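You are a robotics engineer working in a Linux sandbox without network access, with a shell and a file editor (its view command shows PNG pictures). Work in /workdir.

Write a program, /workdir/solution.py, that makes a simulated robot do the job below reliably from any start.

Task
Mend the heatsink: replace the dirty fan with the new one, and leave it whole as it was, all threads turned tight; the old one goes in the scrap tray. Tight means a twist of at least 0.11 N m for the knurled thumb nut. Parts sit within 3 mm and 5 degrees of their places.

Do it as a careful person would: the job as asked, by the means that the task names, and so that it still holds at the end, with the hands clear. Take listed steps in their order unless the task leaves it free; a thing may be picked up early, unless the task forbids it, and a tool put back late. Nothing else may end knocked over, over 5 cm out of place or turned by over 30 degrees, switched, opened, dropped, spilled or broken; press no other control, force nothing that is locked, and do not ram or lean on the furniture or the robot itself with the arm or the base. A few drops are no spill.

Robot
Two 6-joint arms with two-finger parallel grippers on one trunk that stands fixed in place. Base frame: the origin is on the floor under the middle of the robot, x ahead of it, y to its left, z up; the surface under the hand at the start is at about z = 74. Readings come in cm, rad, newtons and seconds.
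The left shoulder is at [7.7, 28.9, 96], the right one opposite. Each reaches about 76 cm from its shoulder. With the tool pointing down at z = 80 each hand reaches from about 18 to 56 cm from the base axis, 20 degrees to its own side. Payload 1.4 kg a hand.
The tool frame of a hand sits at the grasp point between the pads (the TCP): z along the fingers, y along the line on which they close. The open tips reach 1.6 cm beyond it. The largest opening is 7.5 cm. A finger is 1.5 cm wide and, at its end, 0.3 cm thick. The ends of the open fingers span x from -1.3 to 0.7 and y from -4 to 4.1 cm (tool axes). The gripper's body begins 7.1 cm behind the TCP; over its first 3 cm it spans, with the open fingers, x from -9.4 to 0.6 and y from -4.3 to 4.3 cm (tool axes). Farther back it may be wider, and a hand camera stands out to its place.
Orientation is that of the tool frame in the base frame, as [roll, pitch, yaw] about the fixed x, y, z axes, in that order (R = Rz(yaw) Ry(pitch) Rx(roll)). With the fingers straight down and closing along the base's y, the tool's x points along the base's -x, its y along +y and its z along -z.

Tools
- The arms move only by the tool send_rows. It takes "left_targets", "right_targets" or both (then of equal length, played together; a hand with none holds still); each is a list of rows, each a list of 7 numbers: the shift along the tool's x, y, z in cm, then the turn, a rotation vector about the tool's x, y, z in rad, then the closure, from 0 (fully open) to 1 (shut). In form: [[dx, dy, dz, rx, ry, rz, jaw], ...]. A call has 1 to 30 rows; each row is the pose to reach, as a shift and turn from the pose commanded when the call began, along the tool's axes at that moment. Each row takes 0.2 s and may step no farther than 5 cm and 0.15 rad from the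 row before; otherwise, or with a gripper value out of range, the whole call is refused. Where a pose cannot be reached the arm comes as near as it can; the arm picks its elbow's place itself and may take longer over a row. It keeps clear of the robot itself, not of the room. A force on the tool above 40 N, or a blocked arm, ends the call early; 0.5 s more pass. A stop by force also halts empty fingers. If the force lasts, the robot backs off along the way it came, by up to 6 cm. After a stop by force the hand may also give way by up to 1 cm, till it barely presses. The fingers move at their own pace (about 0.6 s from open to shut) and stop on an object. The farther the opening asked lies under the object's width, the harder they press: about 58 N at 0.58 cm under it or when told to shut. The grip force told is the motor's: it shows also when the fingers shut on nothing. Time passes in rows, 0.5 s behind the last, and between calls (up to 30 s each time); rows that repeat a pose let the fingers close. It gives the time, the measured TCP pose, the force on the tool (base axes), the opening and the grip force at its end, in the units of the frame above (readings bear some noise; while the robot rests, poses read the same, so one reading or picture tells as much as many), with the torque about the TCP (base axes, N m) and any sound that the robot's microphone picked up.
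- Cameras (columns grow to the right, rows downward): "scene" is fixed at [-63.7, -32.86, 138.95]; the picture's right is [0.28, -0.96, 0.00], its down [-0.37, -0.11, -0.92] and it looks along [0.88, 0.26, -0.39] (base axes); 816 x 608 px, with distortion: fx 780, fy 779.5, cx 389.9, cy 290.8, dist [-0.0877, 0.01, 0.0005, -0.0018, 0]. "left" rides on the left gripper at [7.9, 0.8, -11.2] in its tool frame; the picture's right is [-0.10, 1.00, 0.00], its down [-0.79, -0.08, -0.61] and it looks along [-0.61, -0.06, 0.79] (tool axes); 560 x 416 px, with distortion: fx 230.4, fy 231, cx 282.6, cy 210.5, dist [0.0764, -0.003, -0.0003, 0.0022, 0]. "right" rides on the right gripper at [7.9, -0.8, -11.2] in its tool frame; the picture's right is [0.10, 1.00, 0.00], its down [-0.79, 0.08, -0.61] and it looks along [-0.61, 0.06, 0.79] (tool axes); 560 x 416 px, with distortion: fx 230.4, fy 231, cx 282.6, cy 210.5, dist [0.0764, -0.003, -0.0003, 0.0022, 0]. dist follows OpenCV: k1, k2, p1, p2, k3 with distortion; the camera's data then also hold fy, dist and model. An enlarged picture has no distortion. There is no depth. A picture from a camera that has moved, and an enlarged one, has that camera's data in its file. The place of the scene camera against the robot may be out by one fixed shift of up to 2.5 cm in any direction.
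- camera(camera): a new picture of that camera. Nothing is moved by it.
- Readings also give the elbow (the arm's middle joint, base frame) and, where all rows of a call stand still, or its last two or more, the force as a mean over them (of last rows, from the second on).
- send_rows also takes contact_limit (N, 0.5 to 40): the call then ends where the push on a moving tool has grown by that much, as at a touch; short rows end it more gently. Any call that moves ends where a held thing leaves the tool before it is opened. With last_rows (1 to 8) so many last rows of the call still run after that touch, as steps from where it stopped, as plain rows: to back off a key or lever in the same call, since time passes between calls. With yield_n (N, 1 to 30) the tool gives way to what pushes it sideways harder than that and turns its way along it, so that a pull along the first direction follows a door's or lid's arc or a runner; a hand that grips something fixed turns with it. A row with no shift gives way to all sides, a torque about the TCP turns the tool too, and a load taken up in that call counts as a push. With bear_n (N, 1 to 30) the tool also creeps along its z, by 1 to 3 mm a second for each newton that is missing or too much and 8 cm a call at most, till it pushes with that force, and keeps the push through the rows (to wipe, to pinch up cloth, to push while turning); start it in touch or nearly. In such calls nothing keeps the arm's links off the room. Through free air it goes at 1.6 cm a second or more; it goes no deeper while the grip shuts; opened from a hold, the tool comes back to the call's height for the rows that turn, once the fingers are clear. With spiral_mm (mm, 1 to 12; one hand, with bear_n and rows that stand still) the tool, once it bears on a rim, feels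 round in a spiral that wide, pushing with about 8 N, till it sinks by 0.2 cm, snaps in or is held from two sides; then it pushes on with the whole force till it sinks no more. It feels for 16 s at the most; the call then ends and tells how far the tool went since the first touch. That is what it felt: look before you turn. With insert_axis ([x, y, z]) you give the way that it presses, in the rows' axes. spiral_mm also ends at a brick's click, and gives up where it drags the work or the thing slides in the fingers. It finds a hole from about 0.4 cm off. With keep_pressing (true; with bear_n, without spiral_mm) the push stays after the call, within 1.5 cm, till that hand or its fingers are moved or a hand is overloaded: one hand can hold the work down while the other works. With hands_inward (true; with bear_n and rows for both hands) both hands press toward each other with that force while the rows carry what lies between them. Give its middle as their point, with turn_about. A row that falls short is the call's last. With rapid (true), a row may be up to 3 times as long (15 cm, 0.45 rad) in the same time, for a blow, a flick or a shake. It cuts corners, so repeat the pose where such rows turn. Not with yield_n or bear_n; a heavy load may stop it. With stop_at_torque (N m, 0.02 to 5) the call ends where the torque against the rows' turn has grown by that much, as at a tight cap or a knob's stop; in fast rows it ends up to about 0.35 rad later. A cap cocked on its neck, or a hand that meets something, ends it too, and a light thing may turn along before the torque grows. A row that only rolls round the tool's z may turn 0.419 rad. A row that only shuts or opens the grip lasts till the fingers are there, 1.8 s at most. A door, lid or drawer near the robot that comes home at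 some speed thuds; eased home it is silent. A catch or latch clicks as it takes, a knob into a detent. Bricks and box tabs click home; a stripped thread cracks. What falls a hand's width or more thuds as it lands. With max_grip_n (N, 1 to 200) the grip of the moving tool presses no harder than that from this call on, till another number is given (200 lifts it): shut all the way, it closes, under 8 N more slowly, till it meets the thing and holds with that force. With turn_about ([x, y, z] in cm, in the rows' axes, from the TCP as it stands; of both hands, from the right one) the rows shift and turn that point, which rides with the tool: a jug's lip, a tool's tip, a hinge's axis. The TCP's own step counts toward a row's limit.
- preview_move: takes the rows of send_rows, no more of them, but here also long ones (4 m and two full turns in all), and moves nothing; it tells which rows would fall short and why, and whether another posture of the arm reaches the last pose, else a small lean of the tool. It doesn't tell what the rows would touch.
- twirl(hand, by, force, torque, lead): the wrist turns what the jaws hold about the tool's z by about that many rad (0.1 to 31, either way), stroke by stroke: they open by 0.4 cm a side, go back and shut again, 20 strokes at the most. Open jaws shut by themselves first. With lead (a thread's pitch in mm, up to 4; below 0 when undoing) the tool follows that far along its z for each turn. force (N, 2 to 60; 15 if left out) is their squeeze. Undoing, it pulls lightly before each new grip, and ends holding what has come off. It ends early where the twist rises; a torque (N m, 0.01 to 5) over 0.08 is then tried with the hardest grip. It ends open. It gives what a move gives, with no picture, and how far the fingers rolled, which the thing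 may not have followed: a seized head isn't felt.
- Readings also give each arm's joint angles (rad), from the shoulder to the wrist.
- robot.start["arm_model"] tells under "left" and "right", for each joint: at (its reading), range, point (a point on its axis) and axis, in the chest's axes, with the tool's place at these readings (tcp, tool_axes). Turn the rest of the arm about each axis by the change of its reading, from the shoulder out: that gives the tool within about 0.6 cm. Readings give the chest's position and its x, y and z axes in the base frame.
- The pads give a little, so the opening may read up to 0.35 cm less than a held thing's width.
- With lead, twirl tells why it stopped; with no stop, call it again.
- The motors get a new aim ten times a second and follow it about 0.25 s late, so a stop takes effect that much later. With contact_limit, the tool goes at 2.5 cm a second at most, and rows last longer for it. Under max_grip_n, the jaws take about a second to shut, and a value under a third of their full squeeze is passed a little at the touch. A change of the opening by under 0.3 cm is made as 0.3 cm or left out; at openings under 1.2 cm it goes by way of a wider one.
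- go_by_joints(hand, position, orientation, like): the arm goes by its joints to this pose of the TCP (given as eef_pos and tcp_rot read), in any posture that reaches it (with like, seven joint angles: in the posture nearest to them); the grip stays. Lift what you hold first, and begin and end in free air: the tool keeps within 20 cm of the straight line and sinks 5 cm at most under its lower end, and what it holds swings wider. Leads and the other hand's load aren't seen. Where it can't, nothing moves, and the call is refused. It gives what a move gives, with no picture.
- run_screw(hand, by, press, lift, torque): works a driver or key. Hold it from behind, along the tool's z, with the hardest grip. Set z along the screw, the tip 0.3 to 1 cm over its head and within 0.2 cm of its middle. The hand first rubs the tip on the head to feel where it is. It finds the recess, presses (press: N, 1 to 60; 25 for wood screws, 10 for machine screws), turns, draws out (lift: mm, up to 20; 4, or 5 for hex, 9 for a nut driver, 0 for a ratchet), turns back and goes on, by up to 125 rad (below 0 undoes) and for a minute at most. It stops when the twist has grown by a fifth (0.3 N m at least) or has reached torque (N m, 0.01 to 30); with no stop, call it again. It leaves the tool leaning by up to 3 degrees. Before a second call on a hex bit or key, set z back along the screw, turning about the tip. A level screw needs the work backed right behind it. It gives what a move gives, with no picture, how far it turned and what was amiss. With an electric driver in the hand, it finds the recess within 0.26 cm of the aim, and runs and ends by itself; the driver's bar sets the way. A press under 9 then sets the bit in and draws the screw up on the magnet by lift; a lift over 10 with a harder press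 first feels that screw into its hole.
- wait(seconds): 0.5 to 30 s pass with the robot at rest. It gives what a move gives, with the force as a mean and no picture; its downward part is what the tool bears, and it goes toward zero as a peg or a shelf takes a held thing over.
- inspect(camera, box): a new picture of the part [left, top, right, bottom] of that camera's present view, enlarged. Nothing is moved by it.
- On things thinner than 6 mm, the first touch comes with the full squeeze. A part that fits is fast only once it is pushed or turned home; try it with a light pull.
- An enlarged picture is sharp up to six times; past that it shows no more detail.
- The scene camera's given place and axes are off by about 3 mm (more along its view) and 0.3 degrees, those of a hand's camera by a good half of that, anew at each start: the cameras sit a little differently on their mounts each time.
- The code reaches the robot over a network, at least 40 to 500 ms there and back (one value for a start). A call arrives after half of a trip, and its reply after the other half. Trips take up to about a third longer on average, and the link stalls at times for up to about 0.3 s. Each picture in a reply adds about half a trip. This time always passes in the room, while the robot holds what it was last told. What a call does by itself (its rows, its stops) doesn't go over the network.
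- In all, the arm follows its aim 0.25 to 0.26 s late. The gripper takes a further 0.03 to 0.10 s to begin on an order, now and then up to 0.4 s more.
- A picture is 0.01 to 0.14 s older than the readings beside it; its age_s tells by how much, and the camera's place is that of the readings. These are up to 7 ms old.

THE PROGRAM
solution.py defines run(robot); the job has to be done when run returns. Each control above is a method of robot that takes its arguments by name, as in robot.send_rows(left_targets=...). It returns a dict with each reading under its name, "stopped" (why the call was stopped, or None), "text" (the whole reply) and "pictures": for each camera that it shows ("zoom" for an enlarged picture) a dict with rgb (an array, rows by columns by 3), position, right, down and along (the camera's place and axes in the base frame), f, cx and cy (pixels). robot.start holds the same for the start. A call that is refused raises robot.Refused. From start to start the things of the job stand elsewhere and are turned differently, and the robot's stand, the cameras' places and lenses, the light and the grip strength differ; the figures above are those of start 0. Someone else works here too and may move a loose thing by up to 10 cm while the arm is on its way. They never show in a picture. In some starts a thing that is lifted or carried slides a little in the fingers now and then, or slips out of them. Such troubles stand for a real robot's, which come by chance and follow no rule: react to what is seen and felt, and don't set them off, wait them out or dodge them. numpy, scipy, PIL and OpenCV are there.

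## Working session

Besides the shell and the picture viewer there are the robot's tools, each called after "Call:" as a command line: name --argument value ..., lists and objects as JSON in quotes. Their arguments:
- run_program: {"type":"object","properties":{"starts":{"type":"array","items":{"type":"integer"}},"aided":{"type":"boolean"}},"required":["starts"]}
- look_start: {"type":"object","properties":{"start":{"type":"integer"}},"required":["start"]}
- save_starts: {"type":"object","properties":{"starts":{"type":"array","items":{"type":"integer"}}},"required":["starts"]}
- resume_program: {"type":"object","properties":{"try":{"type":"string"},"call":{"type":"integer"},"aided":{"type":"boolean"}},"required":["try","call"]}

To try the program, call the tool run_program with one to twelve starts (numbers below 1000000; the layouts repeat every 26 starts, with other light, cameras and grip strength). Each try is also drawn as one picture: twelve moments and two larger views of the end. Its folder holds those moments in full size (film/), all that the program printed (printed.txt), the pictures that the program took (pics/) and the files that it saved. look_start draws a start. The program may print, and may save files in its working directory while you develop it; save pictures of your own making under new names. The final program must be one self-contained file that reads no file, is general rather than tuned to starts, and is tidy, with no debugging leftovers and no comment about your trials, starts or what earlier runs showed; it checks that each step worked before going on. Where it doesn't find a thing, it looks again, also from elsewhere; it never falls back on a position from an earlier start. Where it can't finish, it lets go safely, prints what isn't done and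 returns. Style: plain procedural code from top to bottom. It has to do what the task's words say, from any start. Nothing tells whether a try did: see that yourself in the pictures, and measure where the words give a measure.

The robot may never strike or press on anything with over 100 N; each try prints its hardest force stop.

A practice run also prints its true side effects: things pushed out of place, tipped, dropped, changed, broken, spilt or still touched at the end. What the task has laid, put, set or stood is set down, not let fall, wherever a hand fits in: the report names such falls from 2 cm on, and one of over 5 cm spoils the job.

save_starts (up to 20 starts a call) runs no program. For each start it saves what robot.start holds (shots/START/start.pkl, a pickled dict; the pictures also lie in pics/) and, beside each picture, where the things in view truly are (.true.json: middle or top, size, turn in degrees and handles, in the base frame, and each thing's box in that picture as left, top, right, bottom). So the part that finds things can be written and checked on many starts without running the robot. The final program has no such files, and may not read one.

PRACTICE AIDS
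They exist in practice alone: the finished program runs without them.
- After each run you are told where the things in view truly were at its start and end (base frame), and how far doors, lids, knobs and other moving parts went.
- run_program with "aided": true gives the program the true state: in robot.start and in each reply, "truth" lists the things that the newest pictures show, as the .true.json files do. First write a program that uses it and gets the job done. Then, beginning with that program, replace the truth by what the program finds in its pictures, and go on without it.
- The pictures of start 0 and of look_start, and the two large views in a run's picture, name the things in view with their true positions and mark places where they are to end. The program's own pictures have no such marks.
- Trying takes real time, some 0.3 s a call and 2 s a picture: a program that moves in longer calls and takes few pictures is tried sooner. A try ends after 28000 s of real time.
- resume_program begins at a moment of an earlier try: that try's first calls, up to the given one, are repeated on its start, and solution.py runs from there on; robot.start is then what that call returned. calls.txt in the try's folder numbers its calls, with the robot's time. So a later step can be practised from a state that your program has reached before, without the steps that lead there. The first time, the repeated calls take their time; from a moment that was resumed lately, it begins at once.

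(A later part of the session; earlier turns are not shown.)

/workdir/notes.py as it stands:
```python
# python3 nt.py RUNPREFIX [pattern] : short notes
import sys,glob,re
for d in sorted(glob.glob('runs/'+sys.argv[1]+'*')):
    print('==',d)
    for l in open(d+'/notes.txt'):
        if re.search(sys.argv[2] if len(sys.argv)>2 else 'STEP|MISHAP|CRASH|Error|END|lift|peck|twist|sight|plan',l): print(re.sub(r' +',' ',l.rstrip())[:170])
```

```bash
cd /workdir; for r in 085_start374 085_start378 085_start366 079_start372; do python3 notes.py $r | grep -B4 -A1 'MISHAP the fingers' | cut -c1-170; echo; done; grep -c "did not close well on the guard" runs/07[0-8]*/printed.txt | grep -v ':0'; python3 notes.py 085_start375 | grep -v stroke | sed -n '1,14p;/STEP second/,/twist/p' | cut -c1-170 | grep -v 'plan' | head -50
```

```text
[259] plan guard 0.34 left tilt 7 turn 6 goal [0. 4. 1.] 0
[259] plan guard 0.34 left tilt 7 turn 6 goal [0. 4. 1.] 0
[263] sight guard 0.79 [-0.25 0.17 0.26 -0.49 0.15 -0.22]
[266] sight guard 0.74 [ 0.54 1.15 0.63 0.36 -0.04 0.25]
[273] MISHAP the fingers did not close well on the guard @ set_aside lay fetch
[276] plan guard 0.74 left tilt 7 turn 6 goal [0. 4. 1.] -90
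[276] plan guard 0.74 left tilt 7 turn 6 goal [0. 4. 1.] -90
[280] sight guard 0.80 [-0.57 -1.54 -0.46 0.11 -0.14 -0.16]
[283] sight guard 0.75 [ 0.05 0.05 -0.16 0.09 -0.04 -0.03]
[290] MISHAP the fingers did not close well on the guard @ set_aside lay fetch
[293] plan guard 1.06 left tilt 24 turn 6 goal [0. 4. 1.] 0

[246] plan guard 0.26 left tilt 7 turn 6 goal [0. 4. 1.] 0
[246] plan guard 0.26 left tilt 7 turn 6 goal [0. 4. 1.] 0
[250] sight guard 0.84 [ 0.01 -0.05 -0.07 -0.12 0.02 -0.05]
[253] sight guard 0.82 [-0.49 -0.57 -0.1 -0.03 -0.05 -0.02]
[260] MISHAP the fingers did not close well on the guard @ set_aside lay fetch
[263] plan guard 0.70 left tilt 7 turn 6 goal [0. 4. 1.] -90

[364] plan guard 0.53 left tilt 16 turn -19 goal [0. 0. 9.] 0
[364] plan guard 0.53 left tilt 16 turn -19 goal [0. 0. 9.] 0
[367] sight guard 0.87 [-0.43 -0.52 -0.28 -0.05 0.06 -0.02]
[369] sight guard 0.88 [-0.76 -0.15 -0.47 0.03 0.01 -0.16]
[376] MISHAP the fingers did not close well on the guard @ mount fetch
[379] plan guard 1.21 left tilt 7 turn 70 goal [0. 0. 9.] 0
[379] plan guard 1.21 left tilt 7 turn 70 goal [0. 0. 9.] 0
[381] sight guard 0.86 [1.46 0.18 0.73 0.06 0.01 0.13]
[383] sight guard 0.84 [ 0.07 -0.29 -0.23 -0.02 0.03 -0.04]
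[390] MISHAP the fingers did not close well on the guard @ mount fetch
[393] plan guard 1.53 left tilt 30 turn -19 goal [0. 0. 9.] 0

[248] plan guard 0.24 right tilt 7 turn 12 goal [0. 4. 1.] 0
[248] plan guard 0.24 right tilt 7 turn 12 goal [0. 4. 1.] 0
[252] sight guard 0.80 [-0.13 -0.14 0.14 0.39 0.23 0.09]
[255] sight guard 0.70 [ 0.01 -0.03 0.1 -0.56 -0.27 -0.27]
[262] MISHAP the fingers did not close well on the guard @ set_aside lay fetch
[265] plan guard 0.53 left tilt 16 turn 11 goal [0. 4. 1.] 0

runs/071_start370/printed.txt:1
== runs/085_start375
[126] lift 0.05
[138] lift 0.82
[143] sight first nut held 0.64 [-0.47 0.03 0.75 -0.05 -0.16 -0. ]
[147] sight first nut 0.80 [-1.65 0.68 0.17 -0.06 0.09 0. ]
[222] lift 0.04
[233] lift 0.04
[244] lift 0.76
[249] sight second nut held 0.59 [-0.37 0.56 1.53 0.11 -0.15 -0. ]
[253] sight second nut 0.75 [-0.33 0.71 -0.42 0. 0.04 -0. ]
[633] STEP second nut
[636] sight second nut 0.10 [ 22.48 -20.73 -0.1 -0.01 -0.01 -0. ]
[636] MISHAP the second nut is not where it was @ put_on_nut start_nut fetch locate
[649] sight second nut 0.53 [-1.64 -1.1 -0.49 0. 0.01 0. ]
[651] sight second nut 0.40 [17.11 -1.01 -0.9 -0.01 -0.02 0. ]
[659] sight second nut held 0.80 [ 0.5 -1.25 0.7 0.22 0.01 -0. ]
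[663] sight second nut 0.68 [1.19 0.5 0.18 0.06 0. 1.51]
[679] sight second nut 0.76 [-1.86 -8.62 -0.54 -0.07 0.02 -2.44]
[681] sight second nut 0.43 [-0.44 -9.76 -0.89 0.07 0. -3.93]
[681] MISHAP the second nut is not where it was @ put_on_nut find_upright stand stand_nut lay fetch locate
[691] sight second nut 0.78 [ 1.61 3.09 -0.93 0.19 -0. 1.19]
[693] sight second nut 0.77 [ 0.06 0.35 -0.63 0.02 -0. 0.16]
[702] sight second nut held 0.64 [-0.05 0.34 -1.46 -0.06 0.03 -0. ]
[706] sight second nut 0.83 [ 3.04 0.17 0.95 -0.14 0.14 -0.09]
[709] sight second nut 0.94 [ 0.59 -0.13 -0.92 0.11 -0.1 0.8 ]
[711] sight second nut 0.54 [ 0.19 -0.27 -0.14 0.04 -0.02 -1.19]
[719] sight second nut held 0.60 [-0.65 -0.06 -1.39 -0.06 -0. 0. ]
[723] sight second nut 0.75 [-1.4 -1.74 -1.62 -0.01 -0.02 -0. ]
[726] sight second nut 0.82 [ 0.95 1.06 1. -0.02 0.07 0. ]
[728] sight second nut 0.83 [-0.56 -0.15 0.42 -0.04 0.06 0. ]
[738] sight second nut held 0.55 [-1.24 0.64 -0.21 0.04 0.03 -0. ]
[744] peck [-0.02 0.09 -3.61] [-0.04 0.1 -0.07] hover [-0.33 0.34 -0.55]
[746] peck [ 0.01 -2.16 -3.93] [ -0.93 0.26 179.02] hover [-0.33 0.34 -0.55]
[749] lift -0.02
[1003] twist 0.04 True 2@129 2 4 5 4 2 5 4 7@177 4 2 5 5 4 5 7 8@-134 7 9 12@-116 13@-110 14@-105 15@-99 16@-93 14@-87 18@-82 21@-77
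```

```bash
cd /workdir; ls; ls runs | tail -20; wc -l src/*
```

```text
G.pkl
ba1.pkl
calls.py
det1.py
drop.txt
e1.py
e2.py
e3.py
e4.py
e5.py
e6.py
ed.py
exp.py
fallen.pkl
final.py
fl.py
fl2.py
fl3.py
fl4.py
fl5.py
fl6.py
geo0.py
geo1.py
geo2.py
geo3.py
geo4.py
geo5.py
lib.py
m1.png
m2.png
mk.sh
mkexp.py
mont.py
notes.py
o0.txt
o1.txt
old
oor.py
p1.py
p2.py
ph.py
pics
plans.py
probe.py
probeD.pkl
probe_run.txt
pv.py
rs.py
runs
short.py
shots
solution.py
src
st_start358.pkl
st_start361.pkl
start0
stop.txt
sv.py
t1.py
t10.py
t11.py
t12.py
t13.py
t14.py
t15.py
t16.py
t17.py
t18.py
t19.py
t2.py
t20.py
t21.py
t22.py
t23.py
t24.py
t25.py
t26.py
t27.py
t28.py
t29.py
t3.py
t30.py
t31.py
t32.py
t33.py
t34.py
t35.py
t36.py
t37.py
t38.py
t39.py
t4.py
t40.py
t41.py
t42.py
t43.py
t44.py
t45.py
t46.py
t47.py
t48.py
t49.py
t5.py
t50.py
t51.py
t52.py
t53.py
t54.py
t55.py
t56.py
t57.py
t6.py
t7.py
t8.py
t9.py
v2.pkl
vis.py
078_start374
078_start375
078_start377
078_start378
079_start366
079_start372
079_start374
079_start377
079_start378
079_start380
080_start374
081_start374
082_start374
083_start374
084_start374
085_start366
085_start374
085_start375
085_start377
085_start378
  107 src/a_geo.py
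  168 src/b_models.py
  191 src/c_vision.py
  364 src/d_arm.py
  265 src/e_look.py
  506 src/f_parts.py
  224 src/g_nuts.py
   76 src/h_job.py
   80 src/z_dev.py
 1981 total
```

```bash
cd /workdir; cat src/f_parts*
```

```text
# ---------------------------------------------------------------- carrying parts

STUDS = {'first nut': (2.5, 2.5), 'second nut': (-2.5, -2.5)}
STUD_TIP = 9.8
SEAT = {'dirty fan': 5.8, 'new fan': 5.8, 'filter': 8.3, 'guard': 9.0, 'nut': 9.15}
# How high above a part's foot the fingers end, how wide they open for it, what they read on it,
# and by how much they may miss that height.
GRASP = {'dirty fan': (0.9, 7.5, 5.96, 0.5), 'new fan': (0.9, 7.5, 5.96, 0.5), 'filter': (0.33, 7.5, 5.96, 0.22),
         'guard': (0.27, 7.5, 5.57, 0.35), 'nut': (1.05, 3.6, 1.66, 0.35)}
NUT_TILT = 13
MEETING, STAND_OFF = (37, 0, TABLE + 32), pose(p=(0, 0, -6))


def holder(name):
    return next((S[hand] for hand in HANDS if S[hand]['load'] == name), None)


def holds(arm, name):
    eyelets = 0.35 if name == 'guard' and not stands(place_of(name)) else 0
    return -0.25 < arm['opening'] - GRASP[kind_of(name)][2] < 0.25 + eyelets


def on_base(base, T):
    return T if base is None else place_of(base) @ T


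def grasps_on_fallen_nut(resting):
    """The two slanted grasps with which a hand can tip the nut a quarter turn toward standing and,
    at a higher cost, those with which it can only carry it."""
    grips = ([(0, (0.65, 0, 0.45), 0, -37), (0, (0.25, 0, 0.3), 180, 51)] if lies(resting) else
             [(0, (0.6, 0, 0.25), 0, -38), (0, (0.2, 0, 0.25), 180, 52)])
    grips += [(7 + abs(tilt) / 30, (0, 0, 0.3), side, tilt) for side in (0, 180) for tilt in (0, 22, -22)]
    return [(cost, inv(resting) @ pinch(np.array(point), side, tilt)) for cost, point, side, tilt in grips]


def grasps_on(name):
    """The tool's poses on a part, each with a cost. Close to the shelf, a fan may be taken off its middle.
    A guard that has tipped over is taken by two of its eyelets."""
    kind, T = kind_of(name), place_of(name)
    if stands(T):
        return [(abs(tilt - 10) / 15 + 3 * abs(x), pinch(rz(side) @ (x, 0, GRASP[kind][0]), side, tilt))
                for tilt in ((NUT_TILT, 0, 26, -20) if kind == 'nut' else (8, 0, 16, 24, 31, 37, -10, -22, -28, -34))
                for side in range(0, 360, 45 if kind == 'nut' else 90)
                for x in ((0, -2, 2, -2.8, 2.8) if 'fan' in kind and T[0, 3] < 24 else (0,))]
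    if kind == 'nut':
        return grasps_on_fallen_nut(min(restings(kind), key=lambda resting: abs(lean_of(resting) - lean_of(T))))
    offsets, height = {'guard': ((-2.5, 2.5), 0.25), 'filter': ((0, -2, 2), 0.2)}.get(kind, ((0, -2, 2), 1.2))
    grips = ([(tipped(kind, 180), rz(side) @ (x, 0, height), side) for side in SQUARE for x in offsets]
             + [(tipped(kind, 90, a), np.array([0, 0, 4.3]), side) for a in SQUARE
                for side in ((0, 180) if name == 'dirty fan' else (0,))])
    grasps = [(norm(point[:2]), inv(resting) @ pinch(point, side, tilt))
              for resting, point, side in grips for tilt in (8, 24, 38, -8, -24, -38)]
    return [(cost + 5 * (1 + (T @ grasp)[2, 2]), grasp) for cost, grasp in grasps]


def plan_for(name, base, goals):
    """The least cost, with its arm, its pose on the part and its goal. Goals are (extra cost, pose on base)."""
    kind, arm = kind_of(name), holder(name)
    width, off_studs = GRASP[kind][1], STUD_TIP + 1.2 - SEAT[kind]
    if arm:
        grasps = [(0, arm, inv(arm['held']))]
    else:
        part, mounted = place_of(name), S['things'][name]['mounted']
        skip, rise = (('sink',), off_studs) if mounted else ((name, ground(part[:3, 3], ('rest', 'tray'))[0]), 3.5)
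        grasps = [(cost + 0.5 * (not S[hand]['trained']) + effort(S[hand], part @ grasp, width, skip, rise),
                   S[hand], grasp) for hand in HANDS for cost, grasp in grasps_on(name)]
    plan = (100,)
    for cost, arm, grasp in sorted(grasps, key=lambda item: item[0]):
        for extra, goal in goals:
            if cost + extra < plan[0]:
                rise = off_studs if base == 'sink' else 3.0
                there = effort(arm, on_base(base, goal) @ grasp, width, (name, base), rise)
                plan = min(plan, (cost + extra + there, arm, grasp, goal), key=lambda item: item[0])
    DBG['plan'] = plan
    return plan


def choose(name, base, goals):
    plan = plan_for(name, base, goals)
    if plan[0] >= 100:
        S['things'][name]['sure'] = bool(holder(name))
        raise RuntimeError('no arm can take the %s there' % name)
    return plan[1:]


def fetch(name, base, goals):
    """Gets the part into a hand that can take it to one of the goals; gives the arm and the goal."""
    if holder(name):
        arm, _, goal = choose(name, base, goals)
        return arm, goal
    kind = kind_of(name)
    for _ in range(4):
        arm, grasp, goal = choose(name, base, goals)
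        use(arm)
        planned, mounted = place_of(name), S['things'][name]['mounted']
        travel(arm, before_shelf(arm, over(planned @ grasp, 3.5)), GRASP[kind][1])
        if mounted:
            see_sink(arm)
        if norm(diff(locate(arm, name), planned) * [1, 1, 1, 6, 6, 6]) < 1.5:
            break
    move(arm, before_shelf(arm, over(place_of(name) @ grasp, 0.6), False))
    if mounted:
        see_sink(arm)
    part = locate(arm, name)
    move(arm, part @ grasp, 0.2)
    settle(arm, part @ grasp, 0.06 if mounted else 0.1)
    send(arm, [up(arm['command'], diff(arm['read'], arm['command'])[2])])
    jaws(arm, 0, 25)
    DBG['grasp'](diff(where(arm), part @ grasp))
    if not holds(arm, name) or abs(diff(where(arm), part @ grasp)[2]) > GRASP[kind][3]:
        arm['barred'].append(arm['command'])
        S['things'][name]['sure'] &= bool(mounted or holds(arm, name))
        raise RuntimeError('the fingers did not close well on the %s' % name)
    arm.update(load=name, held=inv(where(arm)) @ part)
    arm['held'][1, 3] = 0
    move(arm, before_shelf(arm, up(part @ grasp, STUD_TIP + 1.2 - SEAT[kind] if mounted else 2.5)), 0.25)
    remember(name, where(arm) @ arm['held'])
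    if mounted:
        see_sink(arm)
    return arm, goal


def let_go(arm, T, mounted=False):
    """Opens the fingers on the load, which rests at T, and lifts the hand clear."""
    name = arm['load']
    if not holds(arm, name):
        raise RuntimeError('the %s has left the fingers' % name)
    jaws(arm, GRASP[kind_of(name)][1])
    arm['load'] = None
    remember(name, T, mounted)
    lift(arm)


def lay(name, base, goals):
    """Sets a part down at one of the goals and sees that it lies there."""
    just_seen = base is None or not S['things'][base]['sure']
    find(name)
    find(base)
    arm, goal = fetch(name, base, goals)
    travel(arm, up(on_base(base, goal) @ inv(arm['held']), 3.0))
    if not just_seen:
        planned = place_of(base)
        if norm(diff(locate(arm, base), planned)[:2]) > 1.5:
            raise RuntimeError('the %s has moved' % base)
    check_hold(arm)
    target = on_base(base, goal)
    press = 0.8 if 'nut' in name and stands(target) else 0.4
    move(arm, up(target @ inv(arm['held']), -press), 0.25)
    let_go(arm, target)
    seen = locate(arm, name)
    if norm(diff(seen, target)[:2]) > 2 or abs(lean_of(seen) - lean_of(target)) > 10:
        raise RuntimeError('the %s does not lie well' % name)


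def load_on_sink(arm):
    """The pose of the load in the heatsink's frame, by sight alone: it holds while the load touches."""
    sight = sink_in(arm, snap_sink(arm))
    if kind_of(arm['load']) != 'nut':
        check_hold(arm)
    return inv(sight[0] if sight else place_of('sink')) @ where(arm) @ arm['held']


def thread_on(arm, goal, depth, entered):
    """Lowers the load onto the studs' tips and rubs it toward its place until it goes on by entered cm."""
    def tool(height):
        return place_of('sink') @ up(goal, STUD_TIP + height - goal[2, 3]) @ inv(arm['held'])

    travel(arm, tool(1.2))
    for _ in range(5):
        see_sink(arm)
        check_hold(arm)
        move(arm, tool(0.3), 0.2)
        see_sink(arm)
        settle(arm, tool(0.25), 0.07)
        DBG['hover'] = diff(where(arm), tool(0.25))
        send(arm, [up(arm['command'], -0.25 - depth)], 0.15)
        for radius in (0.08, 0.12, 0.16, 0.2, None):
            part = load_on_sink(arm)
            DBG['peck'](part, goal)
            miss = diff(place_of('sink') @ goal, place_of('sink') @ part) * [1, 1, 0, 0, 0, 1]
            if part[2, 3] < STUD_TIP - entered and lean_of(part) < 3 and norm(miss[:2]) < 0.25:
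                return
            if radius is None or norm(miss[:2]) > 0.4 or lean_of(part) > 3:
                break
            centre = shift(arm['command'], 0.8 * miss)
            send(arm, [shift(centre, np.r_[rz(a) @ (radius, 0, 0), 0, 0, 0]) for a in range(0, 420, 60)] + [centre])
        move(arm, tool(1.2), 0.3)
    raise RuntimeError('the %s does not go onto the studs' % arm['load'])


def seated(name):
    T = S['things'][name]['pose']
    return (S['things'][name]['mounted'] and norm(T[:2, 3]) < 0.2 and abs(T[2, 3] - SEAT[name]) < 0.2
            and lean_of(T) < 3 and abs(wrap(yaw_of(T), 90)) < 3)


def read_hub(name):
    """Finds which way round a fan lies, by matching the writing on its hub with that of the old fan."""
    arm = look_at(place_of(name)[:3, 3], 9)
    if arm:
        seen = locate(arm, name)
        DBG['label']([cv2.matchTemplate(hub_label(seen @ spin(a), 1.05), S['label'], cv2.TM_CCOEFF_NORMED).max() for a in (0, 90, 180, 270)])
        likeness = [cv2.matchTemplate(hub_label(seen @ spin(a), 1.05), S['label'], cv2.TM_CCOEFF_NORMED).max()
                    for a in SQUARE]
        S['things'][name]['pose'] = S['things'][name]['pose'] @ spin(SQUARE[np.argmax(likeness)])


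def needs_new_grip(name):
    return holder(name) and S['tries'] in (2, 5, 8)


def lay_ready(name):
    lay(name, None, [(cost + abs(yaw_of(inv(place_of('sink')) @ T)) / 15, T) for cost, T in free_places(name)])


def mount(name):
    """Puts a part onto the studs the way round that it belongs, by way of the table if the wrist
    cannot turn it so far at once, and sees that it sits."""
    find('sink')
    find_upright(name)
    if not holder(name) and place_of(name)[0, 3] < S['shelf'] + 3:
        lay_ready(name)
    if name == 'new fan' and not holder(name):
        read_hub(name)
    goals = [(20 * (a != 0), pose(rz(a), (0, 0, SEAT[name]))) for a in SQUARE]
    if needs_new_grip(name) or plan_for(name, 'sink', goals)[0] >= 100:
        lay_ready(name)
    arm, goal = fetch(name, 'sink', goals)
    while abs(yaw_of(goal)) > 1 and S['detours'].count(name) < 2:
        S['detours'].append(name)
        lay_ready(name)
        arm, goal = fetch(name, 'sink', goals)
    thread_on(arm, goal, 0.7, 0.3)
    move(arm, place_of('sink') @ up(goal, -0.4) @ inv(arm['held']), 0.25)
    part = load_on_sink(arm)
    DBG['peck'](part, goal)
    if part[2, 3] > SEAT[name] + 0.3:
        raise RuntimeError('the %s sticks on the studs' % name)
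    let_go(arm, place_of('sink') @ goal, mounted=True)
    see_sink(arm)
    locate(arm, name)
    if not seated(name):
        raise RuntimeError('the %s does not sit flat' % name)


def free_places(name, arm=None):
    """Goals on bare table, with room round them, well within reach of the arm that is to lay the part."""
    bare = S['bare'] & (S['clutter'] == 0)
    for other, thing in S['things'].items():
        if other != name and not thing['mounted'] and not holder(other):
            bare &= uncovered([other], 1.4 if 'nut' in other else 0)
    room = cv2.distanceTransform(np.uint8(bare), cv2.DIST_L2, 5) * MAP_CELL - SIZE[kind_of(name)][0]
    x, y = MAP_PLACES[..., 0], MAP_PLACES[..., 1]
    arms = [arm or holder(name) or S[hand] for hand in HANDS]
    reach = np.min([np.hypot(x - a, y - b) for a, b, _ in (each['model']['point'][0] for each in arms)], 0)
    cost = (0.5 * np.maximum(0, 7 - room) + 2 * np.maximum(0, 3 - room) + 50 * (room < 1)
            + 0.1 * np.hypot(x - 36, y) + np.maximum(0, 27 - x) + 0.7 * np.maximum(0, reach - 44))
    places = []
    for _ in range(20):
        best = np.unravel_index(cost.argmin(), cost.shape)
        places.append((cost[best], MAP_PLACES[best]))
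        cost[np.linalg.norm(MAP_PLACES - MAP_PLACES[best], axis=2) < 3.5] = 1000
    return [(extra - places[0][0], pose(rz(a), place)) for extra, place in places for a in range(0, 360, 45)]


def stand_nut(name):
    """Stands a nut on the table. One that has fallen over is tipped up by quarter turns, and is
    first laid elsewhere or pointed another way if no hand can tip it where it is."""
    def next_grasp(T):
        best = 100
        for cost, grasp in grasps_on_fallen_nut(LYING):
            if cost < best:
                best = min(best, *(cost + effort(S[hand], T @ grasp, 3.6, (name,), 3.5) for hand in HANDS))
        return best

    def plan_from(T):
        remember(name, T)
        return plan_for(name, None, goals)[0]

    for _ in range(5):
        now, places = place_of(name), free_places(name)
        goals = places + [(cost + 10 + next_grasp(T @ LYING), T @ LYING) for cost, T in places[:80] if not stands(now)]
        if not stands(now) and not lies(now):
            goals += [(cost + 20, T @ HEAD_DOWN) for cost, T in places[:80] if norm(diff(T, now)[:2]) > 3]
            if not holder(name):
                remember(name, min((now @ spin(a) for a in range(0, 360, 30)), key=plan_from))
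        lay(name, None, goals)
        if stands(place_of(name)):
            return
    raise RuntimeError('the %s cannot be stood up' % name)


def plan_pass(name, giver, taker):
    """A pose of the part in the air, and a grasp from its upper side with which the taker can lay it on the table."""
    def meeting(arm, T):
        return effort(arm, T, 7.5) + effort(arm, T @ STAND_OFF, 7.5)

    def crowding(grasp):
        A, B, radii = app(inv(giver['held']), HAND_BALLS[:, None, :3]), app(grasp, HAND_BALLS[:, :3]), HAND_BALLS[:, 3]
        return 10 * max(0, 1.5 - (np.linalg.norm(A - B, axis=2) - radii - radii[:, None]).min())

    places, grasps = free_places(name, taker), []
    for tilt in (8, -10, 24, 35):
        low = pinch(np.array([0, 0, 0.2]), 0, tilt)
        laying = min(cost + effort(taker, T @ low, 7.5, (name,), 3) for cost, T in places)
        for x in (0,) if name == 'guard' else (0, -1.5, 1.5):
            grips = [pinch(rz(side) @ (x, 0, 0.7 if 'fan' in name else -0.4), side, tilt) for side in SQUARE]
            grasps += [(laying / 3 + 2 * abs(x) + crowding(grasp), grasp) for grasp in grips]
    toward = 90 if taker['name'] == 'left' else -90
    parts = [pose(rz(toward + turn) @ rotv([0, rad(lean), 0]) @ rz(a), MEETING)
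             for turn in (0, -25, 25) for lean in (20, 45, 70, 90, 110, 135) for a in range(0, 360, 45)]
    offers, plan = [(meeting(giver, part @ inv(giver['held'])), part) for part in parts], (100,)
    for giving, part in sorted(offers, key=lambda item: item[0]):
        for extra, grasp in grasps:
            if giving + extra < plan[0]:
                plan = min(plan, (giving + extra + meeting(taker, part @ grasp), part, grasp), key=lambda item: item[0])
    if plan[0] >= 100:
        raise RuntimeError('the %s cannot be passed on' % name)
    DBG['pass'](*plan, giver)
    return plan[1:]


def hand_over(name):
    """Turns a part over by passing it to the other hand."""
    giver = holder(name)
    taker = other_arm(giver)
    part, grasp = plan_pass(name, giver, taker)
    park(taker)
    jaws(taker, 7.5)
    park(giver)
    glide(giver, part @ inv(giver['held']))
    part = where(giver) @ giver['held']
    glide(taker, part @ grasp @ STAND_OFF)
    move(taker, part @ grasp)
    settle(taker, part @ grasp, 0.15)
    jaws(taker, 0, 25)
    passed = holds(taker, name)
    empty, full = (giver, taker) if passed else (taker, giver)
    jaws(empty, 7.5)
    empty['load'] = None
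    full.update(load=name, held=inv(where(full)) @ part)
    move(empty, where(empty) @ STAND_OFF)
    park(empty)
    park(full)
    if not passed:
        raise RuntimeError('the other hand has missed the %s' % name)


def stand(name):
    """Sets a part down on the table the right way up."""
    if kind_of(name) == 'nut':
        return stand_nut(name)
    if not holder(name):
        use(S['left'])
        use(S['right'])
        fetch(name, None, [(0, up(place_of(name), 8))])
    if holder(name)['held'][2, 2] > -0.7 and plan_for(name, None, free_places(name))[0] >= 30:
        hand_over(name)
    lay(name, None, [(cost, T if 'fan' in name else up(T, 0.6)) for cost, T in free_places(name)])


def find_upright(name):
    find(name)
    if not stands(place_of(name)):
        stand(name)


def set_aside(name, place):
    """Lays a part on the parts rest or, if it has fallen and cannot go there at once, on the table."""
    goals = [(0, pose(rz(a), place)) for a in SQUARE]
    find('sink')
    find(name)
    offset = app(inv(place_of('rest')), place_of(name)[:3, 3]) - place
    if not holder(name) and norm(offset) < 2 and lean_of(place_of(name)) < 10:
        return
    if stands(place_of(name)) and plan_for(name, 'rest', goals)[0] < 100:
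        lay(name, 'rest', goals)
    else:
        stand(name)


def scrap(name):
    """Lays a fan in the scrap tray, flat if it can be done, unless it lies there by now."""
    find('sink')
    find(name)
    box = app(inv(place_of('tray')), solid(name, place_of(name)))
    if not holder(name) and (abs(box[:, :2]) < np.add(SIZE['tray'][:2], 0.5)).all() and box[:, 2].min() < 1.6:
        return
    ways = [(0, np.eye(4)), (2, tipped(name, 180))] + [(20, tipped(name, 90, a)) for a in SQUARE]
    lay(name, 'tray', [(cost, pose(rz(a), (0, 0, 0.4)) @ T) for cost, T in ways for a in SQUARE])


def ground(place, bases=('sink', 'rest', 'tray')):
    """What a part lies on at this place, and how high above the table."""
    for base in bases:
        if (abs(app(inv(place_of(base)), place))[:2] < SIZE[base][:2]).all():
            return base, {'sink': 1.0, 'rest': 1.1, 'tray': 0.4}[base]
    return None, 0.0


def look_at(spot, distance, turn=0, lean=0):
    """Points a free hand at a spot so that the robot's shelf hides little of it; gives the arm, or None."""
    def cost(arm, extra, T):
        eye = (T @ arm['mount'])[:3, 3]
        hidden = behind_shelf(eye, spot + (0, 0, 2) - np.outer(range(6), (1, 0, 0))).sum()
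        return extra + effort(arm, T, 7.5) + (not arm['trained']) + max(0, 24 - eye[0]) / 2 + 3 * hidden

    views = [(S[hand], abs(tilt - lean) / 10 + abs(a - turn) / 20 + 8 * (1 - k),
              pinch(spot, bearing(S[hand], spot) + a, tilt) @ pose(p=(0, 0, -k * distance)))
             for hand in HANDS if not S[hand]['load'] for a in (0, -50, 50, -75, 75, -100, 100)
             for tilt in range(0, 51, 10) for k in ((1, 0.75) if distance > 15 else (1,))]
    arm, _, view = best = min(views, key=lambda item: cost(*item))
    if cost(*best) < 30:
        use(arm)
        travel(arm, view, 7.5)
        return arm


def search_round(arm, name, spot):
    """The pose of a part that rests within about 11 cm of the spot, or None. Likely places get a closer look."""
    def view(place, radius):
        known = [solid(other, place_of(other), 0.2) for other, thing in S['things'].items()
                 if kind_of(other) in GRASP and thing['sure'] and not holder(other)]
        cooler = [app(place_of('sink'), box) for box in (corners(4.2, 4, 6, 1), corners(6, 2.8, 4.5, 1))]
        raw = snap(arm, place + corners(radius, radius, 2 * SIZE[kind][0]))
        return cover(develop(arm, raw), known + cooler if spot[2] < TABLE + 3 else [])

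    def telling(T):
        eye = app(inv(T), picture['camera'][:3, 3])
        return kind == 'nut' or abs(eye[2] - 1) > 0.3 * norm(eye)

    def guesses(place):
        groups = ([T for T in turned(pose(p=place) @ resting, kind) if telling(T)] for resting in restings(kind))
        return [group for group in groups if group]

    kind, places = kind_of(name), []
    slack, count = (NUT_SLACK, 12) if kind == 'nut' else ((1, 1, 1, 0.2, 0.2, 0.2), 3)
    picture = view(spot, 9)
    hints = [fit(picture, T, OUTLINE[kind], slack) for group in guesses(spot)
             for T in search(picture, group, OUTLINE[kind], SIZE[kind], 12, count)]
    for hint, share, _ in sorted(hints, key=lambda result: -result[1]):
        place = np.r_[solid(name, hint).mean(0)[:2], max(spot[2] - 0.3, TABLE + ground(hint[:3, 3])[1])]
        if share < 0.3 or not telling(hint) or len(places) > 2 or any(norm(place - other) < 2 for other in places):
            continue
        places.append(place)
        close = view(place, SIZE[kind][0] + 2.5)
        seen, share, _ = max((detect(close, kind, group, 2.5, slack, count) for group in guesses(place) + [[hint]]),
                             key=lambda result: result[1] * telling(result[0]))
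        DBG['hunt'](name, close, seen, share)
        if (share > (0.7 if kind == 'dirty fan' else 0.55) and telling(seen)
                and solid(name, seen)[:, 2].mean() > spot[2] - 1 and not (kind == 'nut' and in_pattern(close, seen))
                and part_in_view(close, seen, kind) > (0.7 if kind == 'nut' else 0.55)):
            return seen
    return None


def search_stack(name):
    """The pose of a part on the studs or on top of them, or None, and whether it shows plainly."""
    kind, sink = kind_of(name), place_of('sink')
    seat = sink @ pose(rz(yaw_of(inv(sink) @ place_of(name))), (*STUDS.get(name, (0, 0)), SEAT[kind]))
    arm = look_at(seat[:3, 3] - [0, 0, 4], 9 if kind == 'nut' else 13)
    if not arm:
        return None, False
    see_sink(arm)
    seen = sight_of(arm, name, up(seat, 0.2), *((NUT_SLACK, 0.5) if kind == 'nut' else ((1, 1, 1, 0.2, 0.2, 0.2), 2.5)))
    if seen is not None and seen[2, 3] < seat[2, 3] - 0.35:
        seen = None
    plain = seen is not None and S['share'] > 0.6
    for height in () if plain or kind == 'nut' else (SEAT[kind] + 0.8, STUD_TIP):
        perched = search_round(arm, name, app(sink, (0, 0, height)))
        if perched is not None and solid(name, perched)[:, 2].mean() > seat[2, 3]:
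            return perched, True
    return seen, plain


def hunt(name):
    """Looks for a part on the stack, if it was last near there, and then in widening rings on the table.
    A faint sight on the stack counts only if the table shows nothing."""
    last = place_of(name)[:3, 3]
    local = app(inv(place_of('sink')), last)
    on_stack, plain = search_stack(name) if norm(local[:2]) < 8 and local[2] > 5 else (None, False)
    rings = ((0, 1, 0, 0), (0, 1, 100, 0), (0, 1, -100, 0), (0, 1, 50, 20), (0, 1, -50, 20),
             (10, 6, 0, 0), (10, 3, 100, 0), (10, 3, -100, 0), (21, 12, 0, 0))
    for radius, count, turn, lean in () if plain else rings:
        for k in range(count):
            spot = np.r_[last[:2], TABLE + 0.3] + rz(360 * k / count + turn) @ [radius, 0, 0]
            spot[0] = max(spot[0], S['shelf'] - 2)
            arm = look_at(spot, 16, turn, lean)
            seen = search_round(arm, name, spot) if arm else None
            if seen is not None:
                return remember(name, seen)
    if on_stack is None:
        raise RuntimeError('the %s is nowhere to be seen' % name)
    remember(name, on_stack, mounted=True)


def find(name):
    """Finds a thing again if it has left its place."""
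    if name is None or holder(name) or S['things'][name]['sure']:
        return
    if kind_of(name) in GRASP:
        hunt(name)
    else:
        survey([name])
```

```bash
cd /workdir; for r in 085_start374 085_start378 085_start366; do echo == $r; grep -n -i -B1 -A2 "did not close" runs/$r/notes.txt | cut -c1-220; done; cat src/z_dev.py | head -80
```

```text
== 085_start374
55-[273]   grasp [ 0.07  1.9  -2.73]
56:[273] MISHAP the fingers did not close well on the guard @ set_aside lay fetch
57-[276]   plan guard 0.74 left tilt 7 turn 6 goal [0. 4. 1.] -90
58-[276]   plan guard 0.74 left tilt 7 turn 6 goal [0. 4. 1.] -90
--
61-[290]   grasp [ 0.17 -0.55 -2.67]
62:[290] MISHAP the fingers did not close well on the guard @ set_aside lay fetch
63-[293]   plan guard 1.06 left tilt 24 turn 6 goal [0. 4. 1.] 0
64-[293]   plan guard 1.06 left tilt 24 turn 6 goal [0. 4. 1.] 0
== 085_start378
50-[260]   grasp [ 0.78  2.1  -3.18]
51:[260] MISHAP the fingers did not close well on the guard @ set_aside lay fetch
52-[263]   plan guard 0.70 left tilt 7 turn 6 goal [0. 4. 1.] -90
53-[263]   plan guard 0.70 left tilt 7 turn 6 goal [0. 4. 1.] -90
== 085_start366
77-[376]   grasp [ 1.22  3.22 -4.99]
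78:[376] MISHAP the fingers did not close well on the guard @ mount fetch
79-[379]   plan guard 1.21 left tilt 7 turn 70 goal [0. 0. 9.] 0
80-[379]   plan guard 1.21 left tilt 7 turn 70 goal [0. 0. 9.] 0
--
83-[390]   grasp [-0.06  2.24 -6.11]
84:[390] MISHAP the fingers did not close well on the guard @ mount fetch
85-[393]   plan guard 1.53 left tilt 30 turn -19 goal [0. 0. 9.] 0
86-[393]   plan guard 1.53 left tilt 30 turn -19 goal [0. 0. 9.] 0


# dev hooks
import pickle,traceback,time
np.set_printoptions(precision=2,suppress=True,linewidth=200)
LOG=[]; NOTES=[]; T0=time.time()
def say(*a): NOTES.append(f"[{len(LOG)}] "+' '.join(f'{x:.2f}' if isinstance(x,float) else str(x) for x in a))
_call=call
def call(control,**kw):
    r=_call(control,**kw); LOG.append(dict(name=control,kw=kw,r={k:v for k,v in r.items() if k not in ('pictures','text')},cmd={h:S[h]['command'] for h in HANDS}))
    for l in r.get('text','').split('\n'):
        if __import__('re').search('sound|hear|crack|click|thud|micro|snap',l,2): say('SOUND',l[:200])

    return r
def _small(p): return dict({k:v for k,v in p.items() if k not in('rgb','free')},jpg=cv2.imencode('.jpg',p['rgb'],[1,96])[1],free=cv2.imencode('.png',np.uint8(p['free']))[1])
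_sight_of=sight_of
def sight_of(arm,name,expected,*a,**k):
    r=_sight_of(arm,name,expected,*a,**k); p,T,sh=DBG['sight']
    LOG[-1].setdefault('sights',[]).append(dict(pic=_small(p),name=name,T=T,share=sh,expected=expected,tool=where(arm)))
    if r is None or not ('nut' in name and S['things'][name]['mounted']): say('  sight',name,'held' if arm['load']==name else '',float(sh),diff(T,expected)*[10,10,10,57,57,57])
    return r
_sink_in=sink_in
def sink_in(arm,raw,*a):
    r=_sink_in(arm,raw,*a)
    if r is None or DBG['sink']<.85: say('  sink share',DBG['sink'],DBG['stack'])
    LOG[-1].setdefault('sights',[]).append(dict(pic=_small(develop(arm,raw)),name='sink',T=r[0] if r else place_of('sink'),share=DBG['sink'],stack=DBG.get('stack'),E=stack_outline(app(inv(place_of('sink')),(where(arm)@arm['mount'])[:3,3])).astype(np.float16)))
    return r
_learn=learn
def learn(arm,*a):
    _learn(arm,*a); m,s=DBG['learn']
    if s>15 or not arm['trained']: say('  learn',arm['name'],m*[10,10,10,57,57,57],float(s))
_choose=plan_for
def plan_for(name,base,goals):
    try: return _choose(name,base,goals)
    finally:
        p=DBG['plan']
        if len(p)>1:
            T=on_base(base,p[3])@p[2]; say('  plan',name,float(p[0]),p[1]['name'],'tilt',int(180-lean_of(p[2])),'turn',int(heading(p[1],T)-bearing(p[1],T[:3,3])),'goal',p[3][:3,3],int(yaw_of(p[3])))
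DBG['mishap']=lambda: say('MISHAP',traceback.format_exc().strip().split('\n')[-1][14:150],'@',' '.join(f.name for f in traceback.extract_tb(__import__('sys').exc_info()[2])[1:]))
def _hunt(name,p,T,sh):
    say('  hunt',name,float(sh),T[:3,3],int(lean_of(T))); LOG[-1].setdefault('sights',[]).append(dict(pic=_small(p),name=name,T=T,share=sh))
DBG['hunt']=_hunt
def _step(t):
    S['nstep']=S.get('nstep',0)+1
    say('STEP',t,int(time.time()-T0),LOG[-1]['r'].get('clock') if LOG else 0)
    pickle.dump({k:v for k,v in S.items() if k not in('robot','picture')},open('ck%d.pkl'%len(LOG),'wb'))
DBG['step']=_step
DBG['peck']=lambda part,goal: say('  peck',(part[:3,3]-[*goal[:2,3],STUD_TIP])*10,diff(part,goal)[3:]*57,'hover',DBG['hover'][:3]*10)
DBG['stroke']=lambda rise: say('  stroke',DBG['rise']*10,DBG['sight'][2])
DBG['again']=lambda d: say('  again',d)
DBG['grasp']=lambda d: say('  grasp',d[:3]*10)
DBG['label']=lambda s: say('  label',np.array(s))
DBG['lift']=lambda g: say('  lift',float(g))
TW=[]
def _tw(arm,name,goal,twist):
    past=''
    if 'truth' in S['robot'].start and (twist>.11 or len(TW)%8==0):
        t=call('inspect',camera=arm['name'],box=[200,100,360,260])['truth']
        t=t if isinstance(t,list) else t.get('things') or list(t.values())[0]
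        t=t if isinstance(t,list) else t['things']
        n=[x for x in t if 'nut' in x['name'] and np.hypot(*(np.array(x['centre'][:2])-arm['read'][:2,3]))<3.2]
        past='@%d'%wrap(-135-n[0]['yaw']) if n else ''
    TW.append('%d%s%s'%(round(100*twist),'',past))
DBG['step twist']=_tw
def _twist(i,t=''): say('  twist',float(i),t,' '.join(TW)); TW.clear()
DBG['twist']=_twist
DBG['pass']=lambda c,part,grasp,giver: say('  pass',float(c),giver['name'],'lean',int(lean_of(part)),'grasp',grasp[:3,3],'giver',inv(giver['held'])[:3,3])
_setup=setup
def setup(robot):
    if 'RESUME' not in globals(): return _setup(robot)
    import base64,zlib
    S.update(pickle.loads(zlib.decompress(base64.b64decode(RESUME[0]))),robot=robot); LOG.extend({'r':{}} for _ in range(RESUME[1])); DBG['skip']=S['nstep']-1; S['nstep']-=1
_run=run
def run(robot):
    t0=time.time()
    try: _run(robot)
    except Exception as e: say('CRASH',traceback.format_exc()[-900:]); print('CRASH',repr(e))
    finally:
        say('END',time.time()-t0,time.process_time())
        open('notes.txt','w').write('\n'.join(NOTES)+'\n'); pickle.dump(dict(start=robot.start,log=LOG),open('log.pkl','wb'))
```

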